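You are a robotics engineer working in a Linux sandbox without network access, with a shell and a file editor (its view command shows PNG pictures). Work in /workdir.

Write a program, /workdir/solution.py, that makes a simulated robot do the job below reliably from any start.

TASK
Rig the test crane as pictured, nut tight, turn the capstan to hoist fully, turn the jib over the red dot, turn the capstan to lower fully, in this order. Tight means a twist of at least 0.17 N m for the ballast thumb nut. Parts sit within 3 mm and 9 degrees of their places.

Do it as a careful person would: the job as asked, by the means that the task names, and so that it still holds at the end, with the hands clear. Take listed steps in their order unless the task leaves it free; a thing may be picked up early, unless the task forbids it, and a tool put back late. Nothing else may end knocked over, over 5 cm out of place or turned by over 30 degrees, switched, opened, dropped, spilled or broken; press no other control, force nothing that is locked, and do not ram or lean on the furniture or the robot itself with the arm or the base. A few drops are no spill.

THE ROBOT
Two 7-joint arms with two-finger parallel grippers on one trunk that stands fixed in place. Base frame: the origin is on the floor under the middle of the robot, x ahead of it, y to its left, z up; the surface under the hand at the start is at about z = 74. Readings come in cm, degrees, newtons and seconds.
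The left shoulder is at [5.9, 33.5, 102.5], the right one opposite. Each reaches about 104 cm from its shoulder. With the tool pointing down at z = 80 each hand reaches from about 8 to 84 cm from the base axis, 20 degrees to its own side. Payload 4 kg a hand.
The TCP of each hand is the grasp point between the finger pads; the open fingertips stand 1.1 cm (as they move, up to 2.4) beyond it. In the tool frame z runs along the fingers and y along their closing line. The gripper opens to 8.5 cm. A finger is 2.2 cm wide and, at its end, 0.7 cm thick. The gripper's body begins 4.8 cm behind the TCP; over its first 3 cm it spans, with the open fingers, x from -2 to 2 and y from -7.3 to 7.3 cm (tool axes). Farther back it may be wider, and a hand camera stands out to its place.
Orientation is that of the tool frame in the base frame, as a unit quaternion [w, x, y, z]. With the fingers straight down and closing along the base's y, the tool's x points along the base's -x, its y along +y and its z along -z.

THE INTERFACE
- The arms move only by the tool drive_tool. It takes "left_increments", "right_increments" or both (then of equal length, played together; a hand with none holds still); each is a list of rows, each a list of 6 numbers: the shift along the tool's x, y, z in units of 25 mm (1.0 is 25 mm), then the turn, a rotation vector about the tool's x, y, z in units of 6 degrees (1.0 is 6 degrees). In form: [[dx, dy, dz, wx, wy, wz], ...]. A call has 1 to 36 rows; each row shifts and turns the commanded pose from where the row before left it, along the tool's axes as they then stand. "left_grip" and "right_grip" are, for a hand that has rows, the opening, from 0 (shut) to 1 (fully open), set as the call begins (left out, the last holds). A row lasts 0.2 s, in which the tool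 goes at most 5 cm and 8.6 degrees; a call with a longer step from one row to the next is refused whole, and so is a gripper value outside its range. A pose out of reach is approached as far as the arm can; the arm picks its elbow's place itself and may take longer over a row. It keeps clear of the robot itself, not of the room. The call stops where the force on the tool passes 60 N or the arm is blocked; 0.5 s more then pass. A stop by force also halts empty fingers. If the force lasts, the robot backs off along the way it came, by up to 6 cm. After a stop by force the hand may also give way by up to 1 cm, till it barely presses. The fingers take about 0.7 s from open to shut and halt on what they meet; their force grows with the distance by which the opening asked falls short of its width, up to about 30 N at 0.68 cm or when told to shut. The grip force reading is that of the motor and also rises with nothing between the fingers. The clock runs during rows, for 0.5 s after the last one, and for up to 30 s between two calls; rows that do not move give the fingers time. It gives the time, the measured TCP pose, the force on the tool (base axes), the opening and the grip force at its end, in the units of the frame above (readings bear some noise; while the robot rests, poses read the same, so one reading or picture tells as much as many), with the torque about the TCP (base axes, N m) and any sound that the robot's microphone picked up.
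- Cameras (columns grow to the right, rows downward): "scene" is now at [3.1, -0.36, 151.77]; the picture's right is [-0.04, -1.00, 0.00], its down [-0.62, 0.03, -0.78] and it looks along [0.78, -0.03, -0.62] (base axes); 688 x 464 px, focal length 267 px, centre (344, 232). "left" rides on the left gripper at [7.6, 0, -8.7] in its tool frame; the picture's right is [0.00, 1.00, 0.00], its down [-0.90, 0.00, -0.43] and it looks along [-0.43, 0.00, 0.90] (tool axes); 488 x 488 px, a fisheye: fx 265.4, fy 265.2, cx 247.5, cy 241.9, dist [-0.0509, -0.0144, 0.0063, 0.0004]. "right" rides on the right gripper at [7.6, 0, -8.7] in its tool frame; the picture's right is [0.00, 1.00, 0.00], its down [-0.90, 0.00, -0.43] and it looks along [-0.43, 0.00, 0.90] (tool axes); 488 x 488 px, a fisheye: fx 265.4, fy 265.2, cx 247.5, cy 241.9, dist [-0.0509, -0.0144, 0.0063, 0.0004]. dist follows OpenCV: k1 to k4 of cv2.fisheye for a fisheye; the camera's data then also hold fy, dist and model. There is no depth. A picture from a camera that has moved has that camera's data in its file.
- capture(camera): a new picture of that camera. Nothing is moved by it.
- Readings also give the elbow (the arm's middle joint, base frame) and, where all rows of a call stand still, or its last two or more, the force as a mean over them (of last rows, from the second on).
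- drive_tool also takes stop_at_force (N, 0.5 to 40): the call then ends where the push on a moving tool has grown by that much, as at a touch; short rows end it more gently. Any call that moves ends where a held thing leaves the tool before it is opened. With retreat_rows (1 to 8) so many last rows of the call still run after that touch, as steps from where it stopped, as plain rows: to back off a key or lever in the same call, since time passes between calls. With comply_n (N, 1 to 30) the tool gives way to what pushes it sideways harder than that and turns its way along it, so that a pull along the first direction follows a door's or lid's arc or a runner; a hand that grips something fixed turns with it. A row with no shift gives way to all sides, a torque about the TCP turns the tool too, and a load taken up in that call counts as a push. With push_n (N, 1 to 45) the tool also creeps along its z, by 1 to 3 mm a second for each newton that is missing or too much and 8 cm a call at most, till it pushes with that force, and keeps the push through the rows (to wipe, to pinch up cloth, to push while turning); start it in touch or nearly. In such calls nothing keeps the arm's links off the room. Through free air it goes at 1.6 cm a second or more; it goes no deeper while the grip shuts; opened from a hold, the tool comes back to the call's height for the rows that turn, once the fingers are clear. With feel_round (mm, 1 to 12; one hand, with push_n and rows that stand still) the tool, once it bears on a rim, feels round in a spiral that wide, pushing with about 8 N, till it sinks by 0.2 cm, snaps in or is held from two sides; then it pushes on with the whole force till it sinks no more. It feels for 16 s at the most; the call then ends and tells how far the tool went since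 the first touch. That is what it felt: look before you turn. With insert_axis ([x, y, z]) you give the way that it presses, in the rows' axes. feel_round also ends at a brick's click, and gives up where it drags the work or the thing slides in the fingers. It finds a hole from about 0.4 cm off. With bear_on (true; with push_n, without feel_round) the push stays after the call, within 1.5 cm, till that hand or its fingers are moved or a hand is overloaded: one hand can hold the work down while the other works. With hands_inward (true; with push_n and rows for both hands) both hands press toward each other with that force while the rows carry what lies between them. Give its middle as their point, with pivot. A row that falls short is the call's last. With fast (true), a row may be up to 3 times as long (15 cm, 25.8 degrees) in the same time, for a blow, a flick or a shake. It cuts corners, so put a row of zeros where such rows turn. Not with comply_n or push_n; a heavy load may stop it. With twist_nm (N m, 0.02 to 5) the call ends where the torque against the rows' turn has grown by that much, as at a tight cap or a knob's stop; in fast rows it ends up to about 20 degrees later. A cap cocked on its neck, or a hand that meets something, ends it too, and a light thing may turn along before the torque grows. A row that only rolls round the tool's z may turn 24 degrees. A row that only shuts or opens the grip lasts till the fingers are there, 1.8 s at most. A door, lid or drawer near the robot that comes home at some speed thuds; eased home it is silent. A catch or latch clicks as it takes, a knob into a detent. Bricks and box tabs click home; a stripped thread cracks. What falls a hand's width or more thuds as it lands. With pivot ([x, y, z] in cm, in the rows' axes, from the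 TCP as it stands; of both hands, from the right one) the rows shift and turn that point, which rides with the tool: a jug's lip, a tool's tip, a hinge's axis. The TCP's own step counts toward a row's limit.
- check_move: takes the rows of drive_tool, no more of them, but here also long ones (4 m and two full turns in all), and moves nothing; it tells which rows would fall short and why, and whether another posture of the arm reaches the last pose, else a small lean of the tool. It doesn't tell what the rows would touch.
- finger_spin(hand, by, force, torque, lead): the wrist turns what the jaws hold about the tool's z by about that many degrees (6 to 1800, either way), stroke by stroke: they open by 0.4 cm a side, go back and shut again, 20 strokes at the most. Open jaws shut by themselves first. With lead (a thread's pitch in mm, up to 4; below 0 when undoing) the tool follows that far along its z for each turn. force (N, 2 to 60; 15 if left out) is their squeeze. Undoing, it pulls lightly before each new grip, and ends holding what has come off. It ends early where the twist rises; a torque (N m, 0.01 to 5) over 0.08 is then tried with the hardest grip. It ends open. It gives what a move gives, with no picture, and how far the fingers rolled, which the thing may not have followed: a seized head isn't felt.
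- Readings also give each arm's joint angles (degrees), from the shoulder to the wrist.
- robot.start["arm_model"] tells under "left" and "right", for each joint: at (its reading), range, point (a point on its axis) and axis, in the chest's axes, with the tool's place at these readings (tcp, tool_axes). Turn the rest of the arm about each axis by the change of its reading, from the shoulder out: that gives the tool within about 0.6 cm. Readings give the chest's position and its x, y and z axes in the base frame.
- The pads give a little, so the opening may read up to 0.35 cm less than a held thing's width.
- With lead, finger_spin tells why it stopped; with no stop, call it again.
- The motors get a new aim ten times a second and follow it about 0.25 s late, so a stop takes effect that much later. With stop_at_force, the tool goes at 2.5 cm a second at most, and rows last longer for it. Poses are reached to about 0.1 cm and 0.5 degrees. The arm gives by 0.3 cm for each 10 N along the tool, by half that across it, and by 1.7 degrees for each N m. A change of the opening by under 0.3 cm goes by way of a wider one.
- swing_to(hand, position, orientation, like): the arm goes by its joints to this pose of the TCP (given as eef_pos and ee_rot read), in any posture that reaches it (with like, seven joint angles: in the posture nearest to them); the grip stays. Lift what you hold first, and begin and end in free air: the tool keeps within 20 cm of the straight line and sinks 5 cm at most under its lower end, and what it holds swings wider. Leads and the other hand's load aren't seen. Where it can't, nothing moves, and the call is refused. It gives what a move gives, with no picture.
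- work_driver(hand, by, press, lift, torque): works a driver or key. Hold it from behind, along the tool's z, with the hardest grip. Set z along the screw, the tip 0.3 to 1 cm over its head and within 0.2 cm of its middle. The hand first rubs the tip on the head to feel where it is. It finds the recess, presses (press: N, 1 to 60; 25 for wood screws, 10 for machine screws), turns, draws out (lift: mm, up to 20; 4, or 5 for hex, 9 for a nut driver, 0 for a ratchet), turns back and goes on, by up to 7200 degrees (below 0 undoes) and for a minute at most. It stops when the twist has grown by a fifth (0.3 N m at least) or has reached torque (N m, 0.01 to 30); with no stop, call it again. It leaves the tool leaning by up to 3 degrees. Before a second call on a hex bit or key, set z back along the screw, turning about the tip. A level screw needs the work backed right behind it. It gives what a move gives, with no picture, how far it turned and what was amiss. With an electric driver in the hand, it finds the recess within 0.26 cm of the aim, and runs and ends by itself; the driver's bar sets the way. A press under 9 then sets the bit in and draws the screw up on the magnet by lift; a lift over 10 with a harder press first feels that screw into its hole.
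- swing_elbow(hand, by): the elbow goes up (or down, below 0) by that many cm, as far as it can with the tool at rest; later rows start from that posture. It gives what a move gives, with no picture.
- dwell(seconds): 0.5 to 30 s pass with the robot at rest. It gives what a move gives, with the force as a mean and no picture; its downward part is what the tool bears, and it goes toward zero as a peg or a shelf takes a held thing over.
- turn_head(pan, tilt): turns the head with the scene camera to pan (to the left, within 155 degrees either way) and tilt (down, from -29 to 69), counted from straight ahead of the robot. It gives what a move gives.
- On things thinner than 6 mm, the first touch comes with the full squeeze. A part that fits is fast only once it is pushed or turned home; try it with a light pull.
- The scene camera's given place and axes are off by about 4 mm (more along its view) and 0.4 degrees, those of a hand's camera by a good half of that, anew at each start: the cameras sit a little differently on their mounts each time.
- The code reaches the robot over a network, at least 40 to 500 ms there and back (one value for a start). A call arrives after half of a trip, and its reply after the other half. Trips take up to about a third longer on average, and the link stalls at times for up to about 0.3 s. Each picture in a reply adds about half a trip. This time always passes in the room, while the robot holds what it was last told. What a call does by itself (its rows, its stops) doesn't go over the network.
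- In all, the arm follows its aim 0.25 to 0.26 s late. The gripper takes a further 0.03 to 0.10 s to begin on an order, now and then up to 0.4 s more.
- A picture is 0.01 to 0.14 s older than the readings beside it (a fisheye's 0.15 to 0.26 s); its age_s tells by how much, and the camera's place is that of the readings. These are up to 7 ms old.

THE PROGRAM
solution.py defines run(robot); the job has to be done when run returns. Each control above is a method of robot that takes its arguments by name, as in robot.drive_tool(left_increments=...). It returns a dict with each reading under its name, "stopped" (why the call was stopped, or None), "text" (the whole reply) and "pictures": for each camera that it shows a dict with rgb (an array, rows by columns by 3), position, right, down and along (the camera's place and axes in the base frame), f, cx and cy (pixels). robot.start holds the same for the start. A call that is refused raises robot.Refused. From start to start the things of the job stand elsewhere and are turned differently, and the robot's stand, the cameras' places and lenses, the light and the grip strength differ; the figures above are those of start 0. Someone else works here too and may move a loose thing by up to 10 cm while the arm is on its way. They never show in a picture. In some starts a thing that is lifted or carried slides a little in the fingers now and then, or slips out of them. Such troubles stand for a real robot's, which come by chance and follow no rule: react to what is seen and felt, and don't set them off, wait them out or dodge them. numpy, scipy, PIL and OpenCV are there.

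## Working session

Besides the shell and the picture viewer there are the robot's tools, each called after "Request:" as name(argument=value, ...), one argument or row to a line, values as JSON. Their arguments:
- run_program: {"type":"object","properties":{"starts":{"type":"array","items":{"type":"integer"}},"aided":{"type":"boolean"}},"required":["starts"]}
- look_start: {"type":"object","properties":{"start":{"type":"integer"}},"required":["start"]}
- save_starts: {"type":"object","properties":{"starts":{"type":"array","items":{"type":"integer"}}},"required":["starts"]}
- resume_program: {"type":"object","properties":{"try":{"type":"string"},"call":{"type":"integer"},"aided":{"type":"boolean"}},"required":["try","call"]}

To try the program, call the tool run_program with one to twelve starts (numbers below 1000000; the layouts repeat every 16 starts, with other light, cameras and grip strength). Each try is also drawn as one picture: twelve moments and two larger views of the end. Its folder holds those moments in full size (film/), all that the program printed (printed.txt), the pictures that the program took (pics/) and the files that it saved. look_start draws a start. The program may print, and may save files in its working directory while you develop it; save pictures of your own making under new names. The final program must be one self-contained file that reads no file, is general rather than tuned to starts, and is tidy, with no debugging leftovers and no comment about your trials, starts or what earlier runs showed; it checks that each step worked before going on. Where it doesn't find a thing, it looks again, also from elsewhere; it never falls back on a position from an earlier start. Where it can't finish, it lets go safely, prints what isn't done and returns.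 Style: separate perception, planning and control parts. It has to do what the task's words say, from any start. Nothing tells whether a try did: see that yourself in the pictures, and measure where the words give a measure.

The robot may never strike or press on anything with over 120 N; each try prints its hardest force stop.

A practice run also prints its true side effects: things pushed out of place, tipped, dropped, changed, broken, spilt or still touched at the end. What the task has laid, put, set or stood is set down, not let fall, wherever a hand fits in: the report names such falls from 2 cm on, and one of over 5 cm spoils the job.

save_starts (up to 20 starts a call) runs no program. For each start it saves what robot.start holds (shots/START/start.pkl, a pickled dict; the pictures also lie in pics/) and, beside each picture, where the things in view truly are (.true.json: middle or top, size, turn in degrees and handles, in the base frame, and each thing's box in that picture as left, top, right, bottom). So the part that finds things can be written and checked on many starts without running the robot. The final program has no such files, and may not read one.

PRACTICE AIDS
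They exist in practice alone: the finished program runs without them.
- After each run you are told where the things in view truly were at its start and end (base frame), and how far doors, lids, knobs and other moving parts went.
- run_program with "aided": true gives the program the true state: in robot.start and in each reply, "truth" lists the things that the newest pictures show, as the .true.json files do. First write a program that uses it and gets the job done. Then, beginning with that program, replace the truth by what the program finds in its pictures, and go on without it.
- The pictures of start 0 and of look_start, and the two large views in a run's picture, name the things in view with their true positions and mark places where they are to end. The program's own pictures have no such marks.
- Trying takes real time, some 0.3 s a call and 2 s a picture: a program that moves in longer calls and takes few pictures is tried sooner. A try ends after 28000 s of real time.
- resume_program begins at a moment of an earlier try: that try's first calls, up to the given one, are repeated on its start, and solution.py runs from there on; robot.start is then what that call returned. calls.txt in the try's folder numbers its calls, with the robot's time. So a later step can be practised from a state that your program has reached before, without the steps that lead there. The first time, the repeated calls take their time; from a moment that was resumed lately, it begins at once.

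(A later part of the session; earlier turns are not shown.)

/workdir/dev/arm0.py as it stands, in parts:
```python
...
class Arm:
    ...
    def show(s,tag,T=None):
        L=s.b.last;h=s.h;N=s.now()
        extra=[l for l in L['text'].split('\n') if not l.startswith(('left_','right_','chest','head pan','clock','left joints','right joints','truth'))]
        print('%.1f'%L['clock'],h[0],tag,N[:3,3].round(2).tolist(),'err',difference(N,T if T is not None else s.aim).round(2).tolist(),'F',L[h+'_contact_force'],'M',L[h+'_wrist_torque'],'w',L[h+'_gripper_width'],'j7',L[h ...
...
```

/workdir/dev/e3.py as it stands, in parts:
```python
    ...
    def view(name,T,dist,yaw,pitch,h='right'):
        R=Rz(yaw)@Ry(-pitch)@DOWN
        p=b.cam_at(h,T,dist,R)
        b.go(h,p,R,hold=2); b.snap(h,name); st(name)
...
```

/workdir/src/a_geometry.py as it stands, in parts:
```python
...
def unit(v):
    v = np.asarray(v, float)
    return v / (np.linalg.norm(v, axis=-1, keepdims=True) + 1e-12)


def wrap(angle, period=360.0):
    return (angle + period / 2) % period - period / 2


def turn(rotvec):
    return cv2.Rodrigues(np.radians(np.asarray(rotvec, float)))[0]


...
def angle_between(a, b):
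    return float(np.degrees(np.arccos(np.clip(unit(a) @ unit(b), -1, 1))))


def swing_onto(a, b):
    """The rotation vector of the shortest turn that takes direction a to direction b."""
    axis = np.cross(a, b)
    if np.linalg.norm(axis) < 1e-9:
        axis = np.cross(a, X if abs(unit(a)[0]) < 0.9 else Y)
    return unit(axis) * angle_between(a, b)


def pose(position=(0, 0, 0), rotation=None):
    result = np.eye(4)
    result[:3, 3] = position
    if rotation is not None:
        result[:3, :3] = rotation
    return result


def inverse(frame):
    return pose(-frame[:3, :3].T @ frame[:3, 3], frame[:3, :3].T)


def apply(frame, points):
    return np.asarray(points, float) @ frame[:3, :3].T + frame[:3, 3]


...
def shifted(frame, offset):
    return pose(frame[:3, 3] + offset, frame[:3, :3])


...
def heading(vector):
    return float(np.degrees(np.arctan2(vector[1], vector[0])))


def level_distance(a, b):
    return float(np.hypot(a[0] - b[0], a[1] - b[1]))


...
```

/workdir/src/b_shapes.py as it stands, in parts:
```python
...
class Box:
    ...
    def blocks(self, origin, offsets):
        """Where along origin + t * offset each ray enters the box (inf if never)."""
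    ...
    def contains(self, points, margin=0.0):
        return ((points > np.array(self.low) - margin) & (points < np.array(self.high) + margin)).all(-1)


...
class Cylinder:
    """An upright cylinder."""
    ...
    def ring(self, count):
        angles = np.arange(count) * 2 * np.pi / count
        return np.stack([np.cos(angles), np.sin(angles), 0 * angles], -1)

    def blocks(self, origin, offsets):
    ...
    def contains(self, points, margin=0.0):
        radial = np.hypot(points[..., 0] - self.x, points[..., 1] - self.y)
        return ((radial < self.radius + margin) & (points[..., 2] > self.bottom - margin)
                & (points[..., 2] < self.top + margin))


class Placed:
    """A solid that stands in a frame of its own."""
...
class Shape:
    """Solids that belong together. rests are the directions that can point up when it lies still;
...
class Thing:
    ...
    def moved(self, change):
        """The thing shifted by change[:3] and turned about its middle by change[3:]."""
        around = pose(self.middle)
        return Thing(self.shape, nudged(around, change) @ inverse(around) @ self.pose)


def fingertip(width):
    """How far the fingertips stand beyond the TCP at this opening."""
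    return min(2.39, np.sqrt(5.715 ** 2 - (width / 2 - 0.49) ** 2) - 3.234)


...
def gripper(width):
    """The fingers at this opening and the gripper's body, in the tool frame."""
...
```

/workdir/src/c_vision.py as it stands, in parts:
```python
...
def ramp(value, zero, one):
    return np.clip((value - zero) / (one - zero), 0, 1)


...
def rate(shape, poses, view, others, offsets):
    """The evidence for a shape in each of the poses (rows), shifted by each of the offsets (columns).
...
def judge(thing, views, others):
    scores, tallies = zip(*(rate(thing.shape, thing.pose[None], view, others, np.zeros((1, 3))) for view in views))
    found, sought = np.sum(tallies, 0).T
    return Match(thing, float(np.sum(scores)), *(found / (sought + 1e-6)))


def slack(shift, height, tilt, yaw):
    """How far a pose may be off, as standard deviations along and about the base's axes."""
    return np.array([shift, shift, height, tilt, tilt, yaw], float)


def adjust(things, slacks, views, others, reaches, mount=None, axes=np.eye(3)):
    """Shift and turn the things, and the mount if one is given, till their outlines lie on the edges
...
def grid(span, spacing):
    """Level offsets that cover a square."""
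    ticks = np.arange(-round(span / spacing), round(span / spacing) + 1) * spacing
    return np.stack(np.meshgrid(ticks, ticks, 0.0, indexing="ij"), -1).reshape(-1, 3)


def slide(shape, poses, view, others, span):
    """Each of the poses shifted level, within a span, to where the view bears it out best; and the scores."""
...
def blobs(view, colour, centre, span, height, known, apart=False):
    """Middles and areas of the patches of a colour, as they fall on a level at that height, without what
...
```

```bash
cd /workdir; cat > src/d_world.py <<'E'


# =============================================================================
# Perception: what stands where on the table.
# =============================================================================


class World:
    """The things found so far. The fitted parts are posed in the crane's frame, the loose ones in the
    base frame. doubt is how far the fixtures may be off."""

    def __init__(self, crane, dot, board, leaflet):
        self.crane, self.dot, self.board, self.leaflet = crane, dot, board, leaflet
        self.site = Thing(SITE, crane.pose)
        self.fitted, self.loose, self.doubt = [], [], 1.5

    def move_crane(self, frame):
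        """The jib turns by itself, but the site shifts with it."""
        shift = frame[:3, 3] - self.crane.pose[:3, 3]
        self.site, self.dot = (Thing(thing.shape, shifted(thing.pose, shift)) for thing in (self.site, self.dot))
        self.crane = Thing(self.crane.shape, frame)

    def add_fitted(self, part):
        self.fitted.append(part)
        solids = [*self.crane.shape.solids, *(Placed(part.pose, solid) for solid in part.shape.solids)]
        self.crane = Thing(Shape(CRANE.name, solids, CRANE.spacing, CRANE.colour), self.crane.pose)

    def on_crane(self, thing):
        return Thing(thing.shape, self.crane.pose @ thing.pose)

    def fixtures(self):
        return [thing for thing in (self.crane, self.site, self.board, self.leaflet) if thing]

    def details(self):
        return [Thing(ROPE, self.crane.pose), Thing(BOARD_PINS, self.board.pose)]

    def clutter(self, colour):
        """What could be taken for a part of that colour; not the plain surfaces that one may lie on."""
        known = [Thing(CRANE if colour == "green" else WORKS, self.crane.pose), Thing(TRACKS, self.site.pose),
                 Thing(DOT_SURROUND, self.dot.pose), self.leaflet, *self.details(), *map(self.on_crane, self.fitted)]
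        return [thing for thing in known if thing]

    def ground(self, points):
        """Height of the surface under each point."""
        points = np.atleast_2d(points)
        heights = np.full(len(points), TABLE)
        for thing in (self.board, self.site, self.crane):
            slab = thing.shape.solids[0]
            local = apply(inverse(thing.pose), points)
            over = ((local[:, :2] > slab.low[:2]) & (local[:, :2] < slab.high[:2])).all(1)
            if thing is self.crane:
                over &= local[:, 2] > -1
            heights[over] = thing.pose[2, 3] + slab.high[2]
        return heights

    def ground_seen(self, eye, spot):
        """Height of the surface on which a small thing lies that shows toward the spot."""
        line = eye + np.outer((TABLE + 1 + np.arange(8, -0.1, -0.2) - eye[2]) / (spot[2] - eye[2]), spot - eye)
        heights = self.ground(line)
        return heights[np.argmax(line[:, 2] <= heights + 1.1)]

    def lies_level(self, part):
        """Whether the part's foot is on one surface, not across an edge."""
        corners = part.corners
        foot = corners[corners[:, 2] < corners[:, 2].min() + 0.3]
        return np.ptp(self.ground(np.r_[foot, [part.middle]])) < 0.1


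def laid(shape, rotation, eye, toward, ground):
    """The shape so turned, lying on the ground with its middle on the sight line from the eye."""
    lift = -((shape.corners - shape.middle) @ rotation[2]).min()
    middle = eye + (toward - eye) * (ground + lift - eye[2]) / (toward[2] - eye[2])
    return pose(middle - rotation @ shape.middle, rotation)


def resting_turns(shape, spacing=15):
    for up in shape.rests:
        if abs(up[2]) > 0.999:
            period = shape.period
        else:
            period = 180 if shape in (SLAB, KNOB) else 360
        yield [turn(Z * yaw) @ turn(swing_onto(up, Z)) for yaw in range(0, max(period, 1), spacing)]


def guesses(shapes, view, spot, ground, others, count, eye):
    """The few resting poses of the shapes near a spot that fit the view best."""
    found = []
    for shape in shapes:
        for turns in resting_turns(shape):
            poses = [laid(shape, rotation, eye, spot, ground) for rotation in turns]
            poses, scores = slide(shape, poses, view, others, min(8, 0.85 * shape.radius))
            peaks = (scores >= np.roll(scores, 1)) & (scores >= np.roll(scores, -1))
            found += [(Thing(shape, poses[i]), scores[i]) for i in np.flatnonzero(peaks)]
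    return [thing for thing, _ in sorted(found, key=lambda pair: -pair[1])[:count]]


def refind(thing, views, others, span, swing):
    """A level thing, looked for within a span of its pose and within a swing of its heading."""
    turned = [thing.moved(np.r_[0, 0, 0, 0, 0, yaw]).pose for yaw in np.arange(-swing, swing + 0.1, 2.0)]
    poses, scores = slide(thing.shape, turned, views[0], others, span)
    best, = adjust([Thing(thing.shape, poses[scores.argmax()])], [slack(1, 0.01, 0.01, 3)], views, others, (5, 3, 2))
    return judge(best, views, others)


def find_fixture(shape, view, height, others, centre=(65, 0), span=55):
    """A level thing whose origin is at that height, within a span of the centre; None if it doesn't show."""
    matches = []
    coloured = shape.patches[shape.colours == shape.colour, 0].mean(0)
    for spot, area in blobs(view, shape.colour, centre, span, height + coloured[2], others)[:3]:
        if area > 2 * shape.radius:
            for guess in guesses([shape], view, spot, height + shape.bounds.low[2], others, 2, spot + 100 * Z):
                matches.append(refind(guess, [view], others, 3, 8))
    matches = [match for match in matches if match.rim > 0.3]
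    return max(matches, key=lambda match: match.score).thing if matches else None


def find_world(view):
    """The fixtures in a picture of the whole table; None unless it shows those that the job needs."""
    crane = find_fixture(CRANE, view, TABLE + DECK_HEIGHT, [])
    if not crane:
        return None
    dot = find_fixture(DOT, view, TABLE + PLATE_HEIGHT, [crane], crane.pose[:3, 3], JIB_REACH + 2)
    board = find_fixture(BOARD, view, TABLE, [crane])
    if not dot or not board:
        return None
    return World(crane, dot, board, find_fixture(LEAFLET, view, TABLE, [crane, board, Thing(SITE, crane.pose)]))


def fit_part(guess, views, world, others):
    """The guess made exact. It is kept level unless it lies across an edge or clearly leans."""
    ground = world.ground(guess.middle)[0]
    guess = Thing(guess.shape, shifted(guess.pose, Z * (ground - guess.corners[:, 2].min())))
    level, = adjust([guess], [slack(0.6, 0.1, 0.3, 10)], views, others, (5, 3, 2))
    free, = adjust([level], [slack(0.6, 0.5, 12, 10)], views, others, (4, 4, 3, 2))
    level, free = judge(level, views, others), judge(free, views, others)
    margin = 0.1 if world.lies_level(level.thing) else 0.0
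    return free if free.score > level.score + margin * abs(level.score) else level


def merit(match):
    """A match's score; where the pictures leave a doubt, a part is taken to stand the right way up."""
    return match.score + 0.05 * abs(match.score) * (match.thing.tilt < 30)


def is_convincing(match):
    return match.colour > 0.55 and match.rim > (0.4 if match.thing.shape is STACK else 0.5) and match.shown > 0.6


def recognise(shapes, views, spot, world, others):
    """The part that best explains what the first view shows toward a spot."""
    ground = world.ground_seen(views[0].eye, spot)
    tried = guesses(shapes, views[0], spot, ground, others, 6, views[0].eye)
    return max((fit_part(guess, views, world, others) for guess in tried), key=merit)


# The colours that give parts away: the parts that have them, and the patch's least and greatest area.
GIVEAWAYS = {"yellow": ((SLAB, NUT), 0.8, 70), "green": ((HOOD, CAB), 1.5, 70),
             "red": ((KNOB,), 2, 25), "speck": ((STACK,), 0.15, 7)}


def lookalikes(shape):
    return next(shapes for shapes, _, _ in GIVEAWAYS.values() if shape in shapes)


def scan(view, centre, span, world, wanted):
    """Parts not yet known that the view shows within a span of the centre, of the wanted kinds or like them."""
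    found = []
    for colour, (shapes, least, most) in GIVEAWAYS.items():
        tried = []
        while set(shapes) & set(wanted) and len(tried) < 8:
            known = world.clutter(colour) + world.loose + found
            patches = blobs(view, colour, centre, span, TABLE + 1.5, known, apart=colour == "speck")
            spots = [spot for spot, area in patches
                     if least < area < most and all(level_distance(spot, old) > 1 for old in tried)]
            if not spots:
                break
            tried.append(spots[0])
            match = recognise(shapes, [view], spots[0], world, world.fixtures() + world.loose + found)
            if is_convincing(match) and all(level_distance(match.thing.middle, part.middle) > 1.5
                                            for part in world.loose + found):
                found.append(match.thing)
    return found


def fit_held(held, view, others):
    """A part as it really sits in the fingers, which leave it free to slide only along their pads."""
    tool = view.carrier
    thing, = adjust([Thing(held.shape, tool @ held.pose)], [np.array([0.2, 0.03, 0.1, 0.3, 2.5, 0.3])],
                    [view], others, (6, 4, 3, 2), axes=tool[:3, :3])
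    match = judge(thing, [view], others)
    return replace(match, thing=Thing(held.shape, inverse(tool) @ thing.pose))


def fit_on_peg(part, lead_in, views, world):
    """The best match for a part at its home on the crane, or up to its lead-in above that."""
    others = world.fixtures()
    home = world.on_crane(part)
    fits = [adjust([home.moved(np.r_[0, 0, gap, 0, 0, 0])], [slack(0.1, 0.2, 1.5, 2)], views, others, (4, 3, 2))[0]
            for gap in np.arange(0, lead_in + 0.2, 0.4)]
    return max((judge(fit, views, others) for fit in fits), key=lambda match: match.score)


def hook_height(views, world):
    """How high over the deck the hook block hangs; None if it doesn't show."""
    hook = Thing(HOOK, world.crane.pose @ pose((JIB_REACH, 0, 0)))
    others = [Thing(TRACKS, world.site.pose), world.crane]
    offsets = np.concatenate([grid(0.3, 0.1) + Z * height for height in np.arange(-2.6, 6.7, 0.1)])
    best = None
    for height in np.arange(-2, 6.1, 2.0):
        near = offsets[np.abs(offsets[:, 2] - height) <= 1] - Z * height
        there = shifted(hook.pose, Z * height)
        scores = sum(rate(HOOK, there[None], view, others, near)[0][0] for view in views)
        match = judge(Thing(HOOK, shifted(there, near[scores.argmax()])), views, others)
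        best = match if best is None or match.score > best.score else best
    return best.thing.pose[2, 3] - world.crane.pose[2, 3] if best.colour > 0.5 else None
E
cat > src/e_plan.py <<'E'


# =============================================================================
# Planning: where the hands go, and by which way. A station is a pose of the tool as six numbers: the
# TCP's place, the tool's lean from plumb (a level rotation vector) and its yaw, which doesn't wrap.
# =============================================================================

DOWNWARD = np.diag([1.0, -1.0, -1.0])
CLEARANCE = 1.5
LOWEST_TRAVEL, HIGHEST_TRAVEL = TABLE + 5, TABLE + 38
MOST_LEAN = 66


@dataclass(frozen=True)
class Grip:
    """The point of a part that goes between the pads, its widths there along x and y, and how far the
    fingertips reach past that point."""
    centre: tuple
    widths: tuple
    depth: float


GRIPS = {
    SLAB: Grip((0, 0, 0.6), (3.0, 5.8), 0.4),
    NUT: Grip((0, 0, 1.02), (2.38, 2.38), 0.57),
    HOOD: Grip((0, 0, 1.22), (5.0, 2.5), 0.52),
    STACK: Grip((0, 0, 1.5), (1.28, 1.28), 0.5),
    CAB: Grip((0.06, 0, 2.0), (3.84, 2.66), 0.5),
    KNOB: Grip((0, 0, 0.9), (2.98, 2.98), 0.6),
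}


@dataclass(frozen=True)
class Fitting:
    """A step of the rigging: the part, its home and the tool's yaw in the crane's frame, and how far
    above its home the part meets its peg."""
    shape: Shape
    home: tuple
    yaw: float
    lead_in: float

    @property
    def part(self):
        return Thing(self.shape, pose(self.home))

    @property
    def grip_yaws(self):
        """The tool's yaws in the part's frame from which it can be fitted."""
        return self.yaw + np.arange(0, 360, self.shape.period or 30)


FITTINGS = (
    Fitting(SLAB, (STUD[0], 0, 0.0), 90, 4.38),
    Fitting(SLAB, (STUD[0], 0, 1.2), 90, 3.18),
    Fitting(SLAB, (STUD[0], 0, 2.4), 90, 1.98),
    Fitting(NUT, (STUD[0], 0, 3.6), 180, 0.78),
    Fitting(HOOD, (2.0, 3.8, 0), 90, 0.74),
    Fitting(STACK, (3.25, 3.8, 2.45), 90, 0.75),
    Fitting(CAB, (2.7, -3.7, 0), -90, 0.72),
    Fitting(KNOB, (CAPSTAN[0], 0, 3.28), 180, 0.84),
)


def tool_at(station):
    return pose(station[:3], turn([*station[3:5], 0]) @ turn(Z * station[5]) @ DOWNWARD)


def station_of(tool, near):
    """The station of a tool's pose, with its yaw nearest to the one given."""
    lean = swing_onto(-Z, tool[:3, 2])
    return np.r_[tool[:3, 3], lean[:2], near + wrap(heading(turn(-lean) @ tool[:3, 0]) - near)]


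def lean_of(station):
    return float(np.hypot(*station[3:5]))


def offset(station, shift=(0, 0, 0), yaw=0.0):
    return station + np.r_[shift, 0, 0, yaw]


def backed(station, distance):
    return offset(station, -distance * tool_at(station)[:3, 2])


def swung(station, axis_point, angle):
    """The station carried round an upright axis."""
    rotation = turn(Z * angle)
    return np.r_[axis_point + rotation @ (station[:3] - axis_point), rotation[:2, :2] @ station[3:5],
                 station[5] + angle]


def between(start, goal, step, swing):
    """Evenly spaced stations after the start, up to the goal."""
    change = goal - start
    angle = np.hypot(lean_of(change), change[5]) * (1 + lean_of(start + goal) / 500)
    count = int(np.ceil(max(np.linalg.norm(change[:3]) / step, angle / swing, 1)))
    return [start + change * (i + 1) / count for i in range(count)]


def grip_frame(shape, yaw, pitch=0):
    """The tool's pose in the frame of a part that it holds, and the width between the pads."""
    grip = GRIPS[shape]
    width = grip.widths[int(abs(wrap(yaw, 180)) < 45)]
    rotation = turn(Z * yaw) @ DOWNWARD @ turn(Y * pitch)
    return pose(grip.centre + (grip.depth - fingertip(width)) * rotation[:, 2], rotation), width


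def hand(*widths, held=None):
    """What moves with the tool, posed in its frame."""
    shapes = [*(gripper(round(float(width), 1)) for width in widths), WRIST]
    return [Thing(shape, np.eye(4)) for shape in shapes] + ([held] if held else [])


class Limb:
    """What an arm can reach, judged from its lengths with the elbow up."""

    def __init__(self, shoulder):
        self.shoulder = shoulder

    def forearm(self, tool):
        """The forearm's direction, and the distance from shoulder to wrist."""
        reach = tool[:3, 3] - WRIST_BACK * tool[:3, 2] - self.shoulder
        span, along = np.linalg.norm(reach), unit(reach)
        elbow_side = Z + 0.25 * np.sign(self.shoulder[1]) * Y
        cosine = np.clip((span ** 2 + FOREARM ** 2 - UPPER_ARM ** 2) / (2 * span * FOREARM), -1, 1)
        return cosine * along - np.sqrt(1 - cosine ** 2) * unit(elbow_side - along * (along @ elbow_side)), span

    def easy_yaw(self, tool):
        """The yaw at which the last joint is in the middle of its range."""
        return heading(turn(swing_onto(tool[:3, 2], -Z)) @ self.forearm(tool)[0])

    def station(self, tool):
        return station_of(tool, self.easy_yaw(tool))

    def strain(self, station):
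        """How awkward a station is for the arm; inf if it is out of reach."""
        tool = tool_at(station)
        forearm, span = self.forearm(tool)
        bend, roll = angle_between(forearm, tool[:3, 2]), abs(station[5] - self.easy_yaw(tool))
        if not 27 < span < 71.5 or bend > 112 or roll > 166:
            return np.inf
        return float(ramp(span, 66, 71.5) + ramp(span, 34, 27) + 2 * ramp(bend, 35, 10) + ramp(bend, 100, 112)
                     + ramp(roll, 135, 166))


class Room:
    """The space in which one hand moves: all that it must not touch."""

    def __init__(self, world, other_hand, without=None):
        self.world = world
        self.things = [thing for thing in world.fixtures() + world.loose + other_hand if thing is not without]
        cloud = np.concatenate([apply(thing.pose, thing.shape.cloud) for thing in self.things + world.details()])
        self.cloud = cloud[np.argsort(cloud[:, 2])]

    def headroom(self, station, load):
        """How far the lowest point of what moves with the tool is above the surface under it."""
        tool = tool_at(station)
        corners = np.concatenate([apply(tool @ thing.pose, thing.shape.corners) for thing in load])
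        return float((corners[:, 2] - self.world.ground(corners)).min())

    def is_free(self, station, load, margin, floor=TABLE):
        tool = tool_at(station)
        for thing in load:
            frame = tool @ thing.pose
            lowest = apply(frame, thing.shape.corners)[:, 2].min()
            local = apply(inverse(frame), self.cloud[np.searchsorted(self.cloud[:, 2], lowest - 1.8 * margin):])
            local = local[thing.shape.bounds.contains(local, margin)]
            if lowest < floor or len(local) and any(part.contains(local, margin).any() for part in thing.shape.solids):
                return False
        return True

    def is_open(self, start, goal, load, margin, floor=TABLE):
        stations = between(start, goal, max(1.0, margin), 6)
        return all(self.is_free(station, load, margin, floor) for station in [goal, start, *stations[:-1]])

    def route(self, start, goal, bare, held=None):
        """The lowest way up from the start, across and down to the goal; None if there is none."""
        load = bare + ([held] if held else [])
        for height in np.arange(min(start[2], goal[2]), HIGHEST_TRAVEL, 1.5):
            across = [offset(end, Z * max(0, height - end[2])) for end in (start, goal)]
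            if self.is_open(*across, load, CLEARANCE + self.world.doubt, LOWEST_TRAVEL):
                return [*across, goal] if self.is_open(across[1], goal, bare, 0.1) else None
        return None

    def shows(self, eye, target):
        sight = (target - eye)[None]
        return all(thing.blocks(eye, sight)[0] > 0.88 for thing in self.things)


def viewpoints(limb, room, start, load, target, distance, slant, eyes=(), yaw=None):
    """Stations from which the hand's camera sees a target beside the fingers, best first. They keep away
    from the eyes that have looked already; a yaw, if given, is kept to as far as may be."""
    outward = heading(target - limb.shoulder)
    tilt_axis = turn(Z * outward) @ -Y
    found = []
    for lean, roll, side in itertools.product((0, 15, 30), range(-150, 151, 30), (-1, 1)):
        across = np.sin(np.radians(slant))
        sight = np.array([-0.64 * across, 0.77 * side * across, np.cos(np.radians(slant))])
        station = np.r_[0, 0, 0, lean * tilt_axis[:2], outward + roll]
        rotation = tool_at(station)[:3, :3]
        eye = target - distance * rotation @ sight
        station[:3] = eye - rotation @ NOMINAL_MOUNT[:3, 3]
        if all(np.linalg.norm(eye - old) > 0.5 * distance for old in eyes):
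            effort = np.linalg.norm(station[:3] - start[:3]) / 50 + abs(station[5] - start[5]) / 150
            cost = (limb.strain(station) + lean / 30 + 2 * ramp(angle_between(eye - target, Z), slant, 0)
                    + (effort if yaw is None else abs(station[5] - yaw) / 20))
            found.append((cost, station, eye))
    for cost, station, eye in sorted(found, key=lambda entry: entry[0]):
        if (np.isfinite(cost) and room.shows(eye, target)
                and room.is_free(station, load, CLEARANCE + room.world.doubt, LOWEST_TRAVEL)):
            yield station


@dataclass
class Grasp:
    """A hold on a lying part: the station, the part in the tool's frame, its width between the pads and
    the opening with which the fingers come down."""
    station: np.ndarray
    held: Thing
    width: float
    opening: float
    cost: float


def squared(part):
    """The same part; if it is round, with its x level."""
    if part.shape.period or not 3 < part.tilt < 177:
        return part
    axis = part.pose[:3, 2]
    level = unit(np.cross(Z, axis))
    return Thing(part.shape, pose(part.pose[:3, 3], np.array([level, np.cross(axis, level), axis]).T))


def grasps(part, limb, room, yaws, pitches):
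    """The holds on a part, at these yaws and pitches in its frame, that touch nothing else; best first."""
    found, depth = [], GRIPS[part.shape].depth
    for yaw, pitch in itertools.product(yaws, pitches):
        frame, width = grip_frame(part.shape, yaw, pitch)
        tool = part.pose @ frame
        if angle_between(tool[:3, 2], -Z) > MOST_LEAN or abs(tool[2, 1]) > 0.45:
            continue
        station = limb.station(tool)
        cost = limb.strain(station) + (lean_of(station) / 45) ** 2
        overlap = -depth * tool[2, 2] + PAD_HALF_WIDTH * abs(tool[2, 0])
        for spare, tightness in ((2.2, 0), (1.4, 0.4), (0.8, 1.2)) if np.isfinite(cost) else ():
            opening = min(FULL_OPENING, width + spare)
            lift = max(0, 0.15 - room.headroom(station, hand(opening, width)))
            lifted = offset(station, Z * lift)
            if (lift < overlap and room.is_free(lifted, hand(width), 0.1)
                    and room.is_open(backed(lifted, 4), lifted, hand(opening), 0.1)):
                held = Thing(part.shape, inverse(tool_at(lifted)) @ part.pose)
                found.append(Grasp(lifted, held, width, opening, cost + tightness + 2 * lift))
                break
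    return sorted(found, key=lambda grasp: grasp.cost)


def stages(world, without=None):
    """Free spots of the bare table in front of the site, which both hands reach."""
    spots = [apply(world.site.pose, (u, SITE.bounds.low[1] - gap, -DECK_HEIGHT))
             for gap, u in ((9, -12), (9, -3), (9, -21), (15, -8), (15, -17), (9, 6))]
    return [spot for spot in spots if (world.ground(spot + grid(5, 2.5)) == TABLE).all()
            and all(level_distance(spot, part.middle) > 8 for part in world.loose if part is not without)]


def placings(held, width, limb, room, spots, upright, ease):
    """Ways to set a held part down on one of the spots, upright or else on its side; best first. Each is
    its cost, the station and the part as it will lie. ease rates a lying part for the next hold."""
    closing = held.pose[1, :3]
    if upright:
        ups = [Z, -Z] if held.shape is SLAB else [Z]
    else:
        side = np.cross(Z, closing)
        ups = [sign * unit(side if held.shape.period == 0 else side.round()) for sign in (-1, 1)]
    found = []
    for up in (up for up in ups if angle_between(held.pose[:3, :3] @ up, -Z) <= MOST_LEAN):
        for (rank, spot), yaw in itertools.product(enumerate(spots[:3]), range(0, 360, 30)):
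            part = Thing(held.shape, laid(held.shape, turn(Z * yaw) @ turn(swing_onto(up, Z)), spot + Z, spot, TABLE))
            station = limb.station(part.pose @ inverse(held.pose))
            cost = limb.strain(station) + (lean_of(station) / 45) ** 2 + 0.2 * rank
            if np.isfinite(cost):
                roll = abs(station[5] - limb.easy_yaw(tool_at(station)))
                found.append((cost + roll / 300 + (ease(part) if upright else 0), station, part))
    for cost, station, part in sorted(found, key=lambda entry: entry[0]):
        drop = max(0, 0.05 - room.headroom(station, hand(width)))
        if np.isfinite(cost) and drop < 0.45 and room.is_free(offset(station, Z), hand(width + 1.5), 0.5):
            yield cost + 3 * drop, offset(station, Z * drop), part


def relays(part, limb, room, spots, ease):
    """Pairs of a hold and a placing that bring a part to a spot, best first: upright if that can be done
    in one go, else on its side."""
    part = squared(part)
    holds = grasps(part, limb, room, range(0, 360, 90 if part.shape.period else 30), range(-180, 180, 10))
    for upright in (True, False):
        found = []
        for grasp in holds:
            placing = next(placings(grasp.held, grasp.width, limb, room, spots, upright, ease), None)
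            if placing:
                found.append((grasp.cost + placing[0], grasp, placing[1]))
            if len(found) == 12:
                break
        yield from (entry[1:] for entry in sorted(found, key=lambda entry: entry[0]))


def hops(shape):
    """Small shifts and turns, nearest first, with which a part feels for its peg."""
    rings = [radius * Cylinder(0, 0, 0, 0, 1).ring(count) for radius, count in ((0, 1), (0.1, 6), (0.2, 12))]
    return list(np.concatenate(rings))


def longest_stroke(limb, room, station, load, most):
    """The least and greatest yaw of the longest free roll of the tool at a station."""
    easy = limb.easy_yaw(tool_at(station))
    yaws = easy + np.arange(-160, 161, 10)
    free = [room.is_free(np.r_[station[:5], yaw], load, 0.3) for yaw in yaws]
    labels, count = ndimage.label(free)
    if not count:
        return None
    run = yaws[labels == 1 + np.argmax(np.bincount(labels)[1:])]
    middle, half = (run[0] + run[-1]) / 2, min(most, run[-1] - run[0]) / 2
    return middle - half, middle + half


def search_cells(world):
    """Middles of the squares into which the table round the site and the board is cut for a search."""
    return [world.board.middle * (1, 1, 0) + (x, y, TABLE + 1)
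            for x in np.arange(-32, 17, 16) for y in np.arange(-68, 29, 16)]
E
```

```text
(no output)
```

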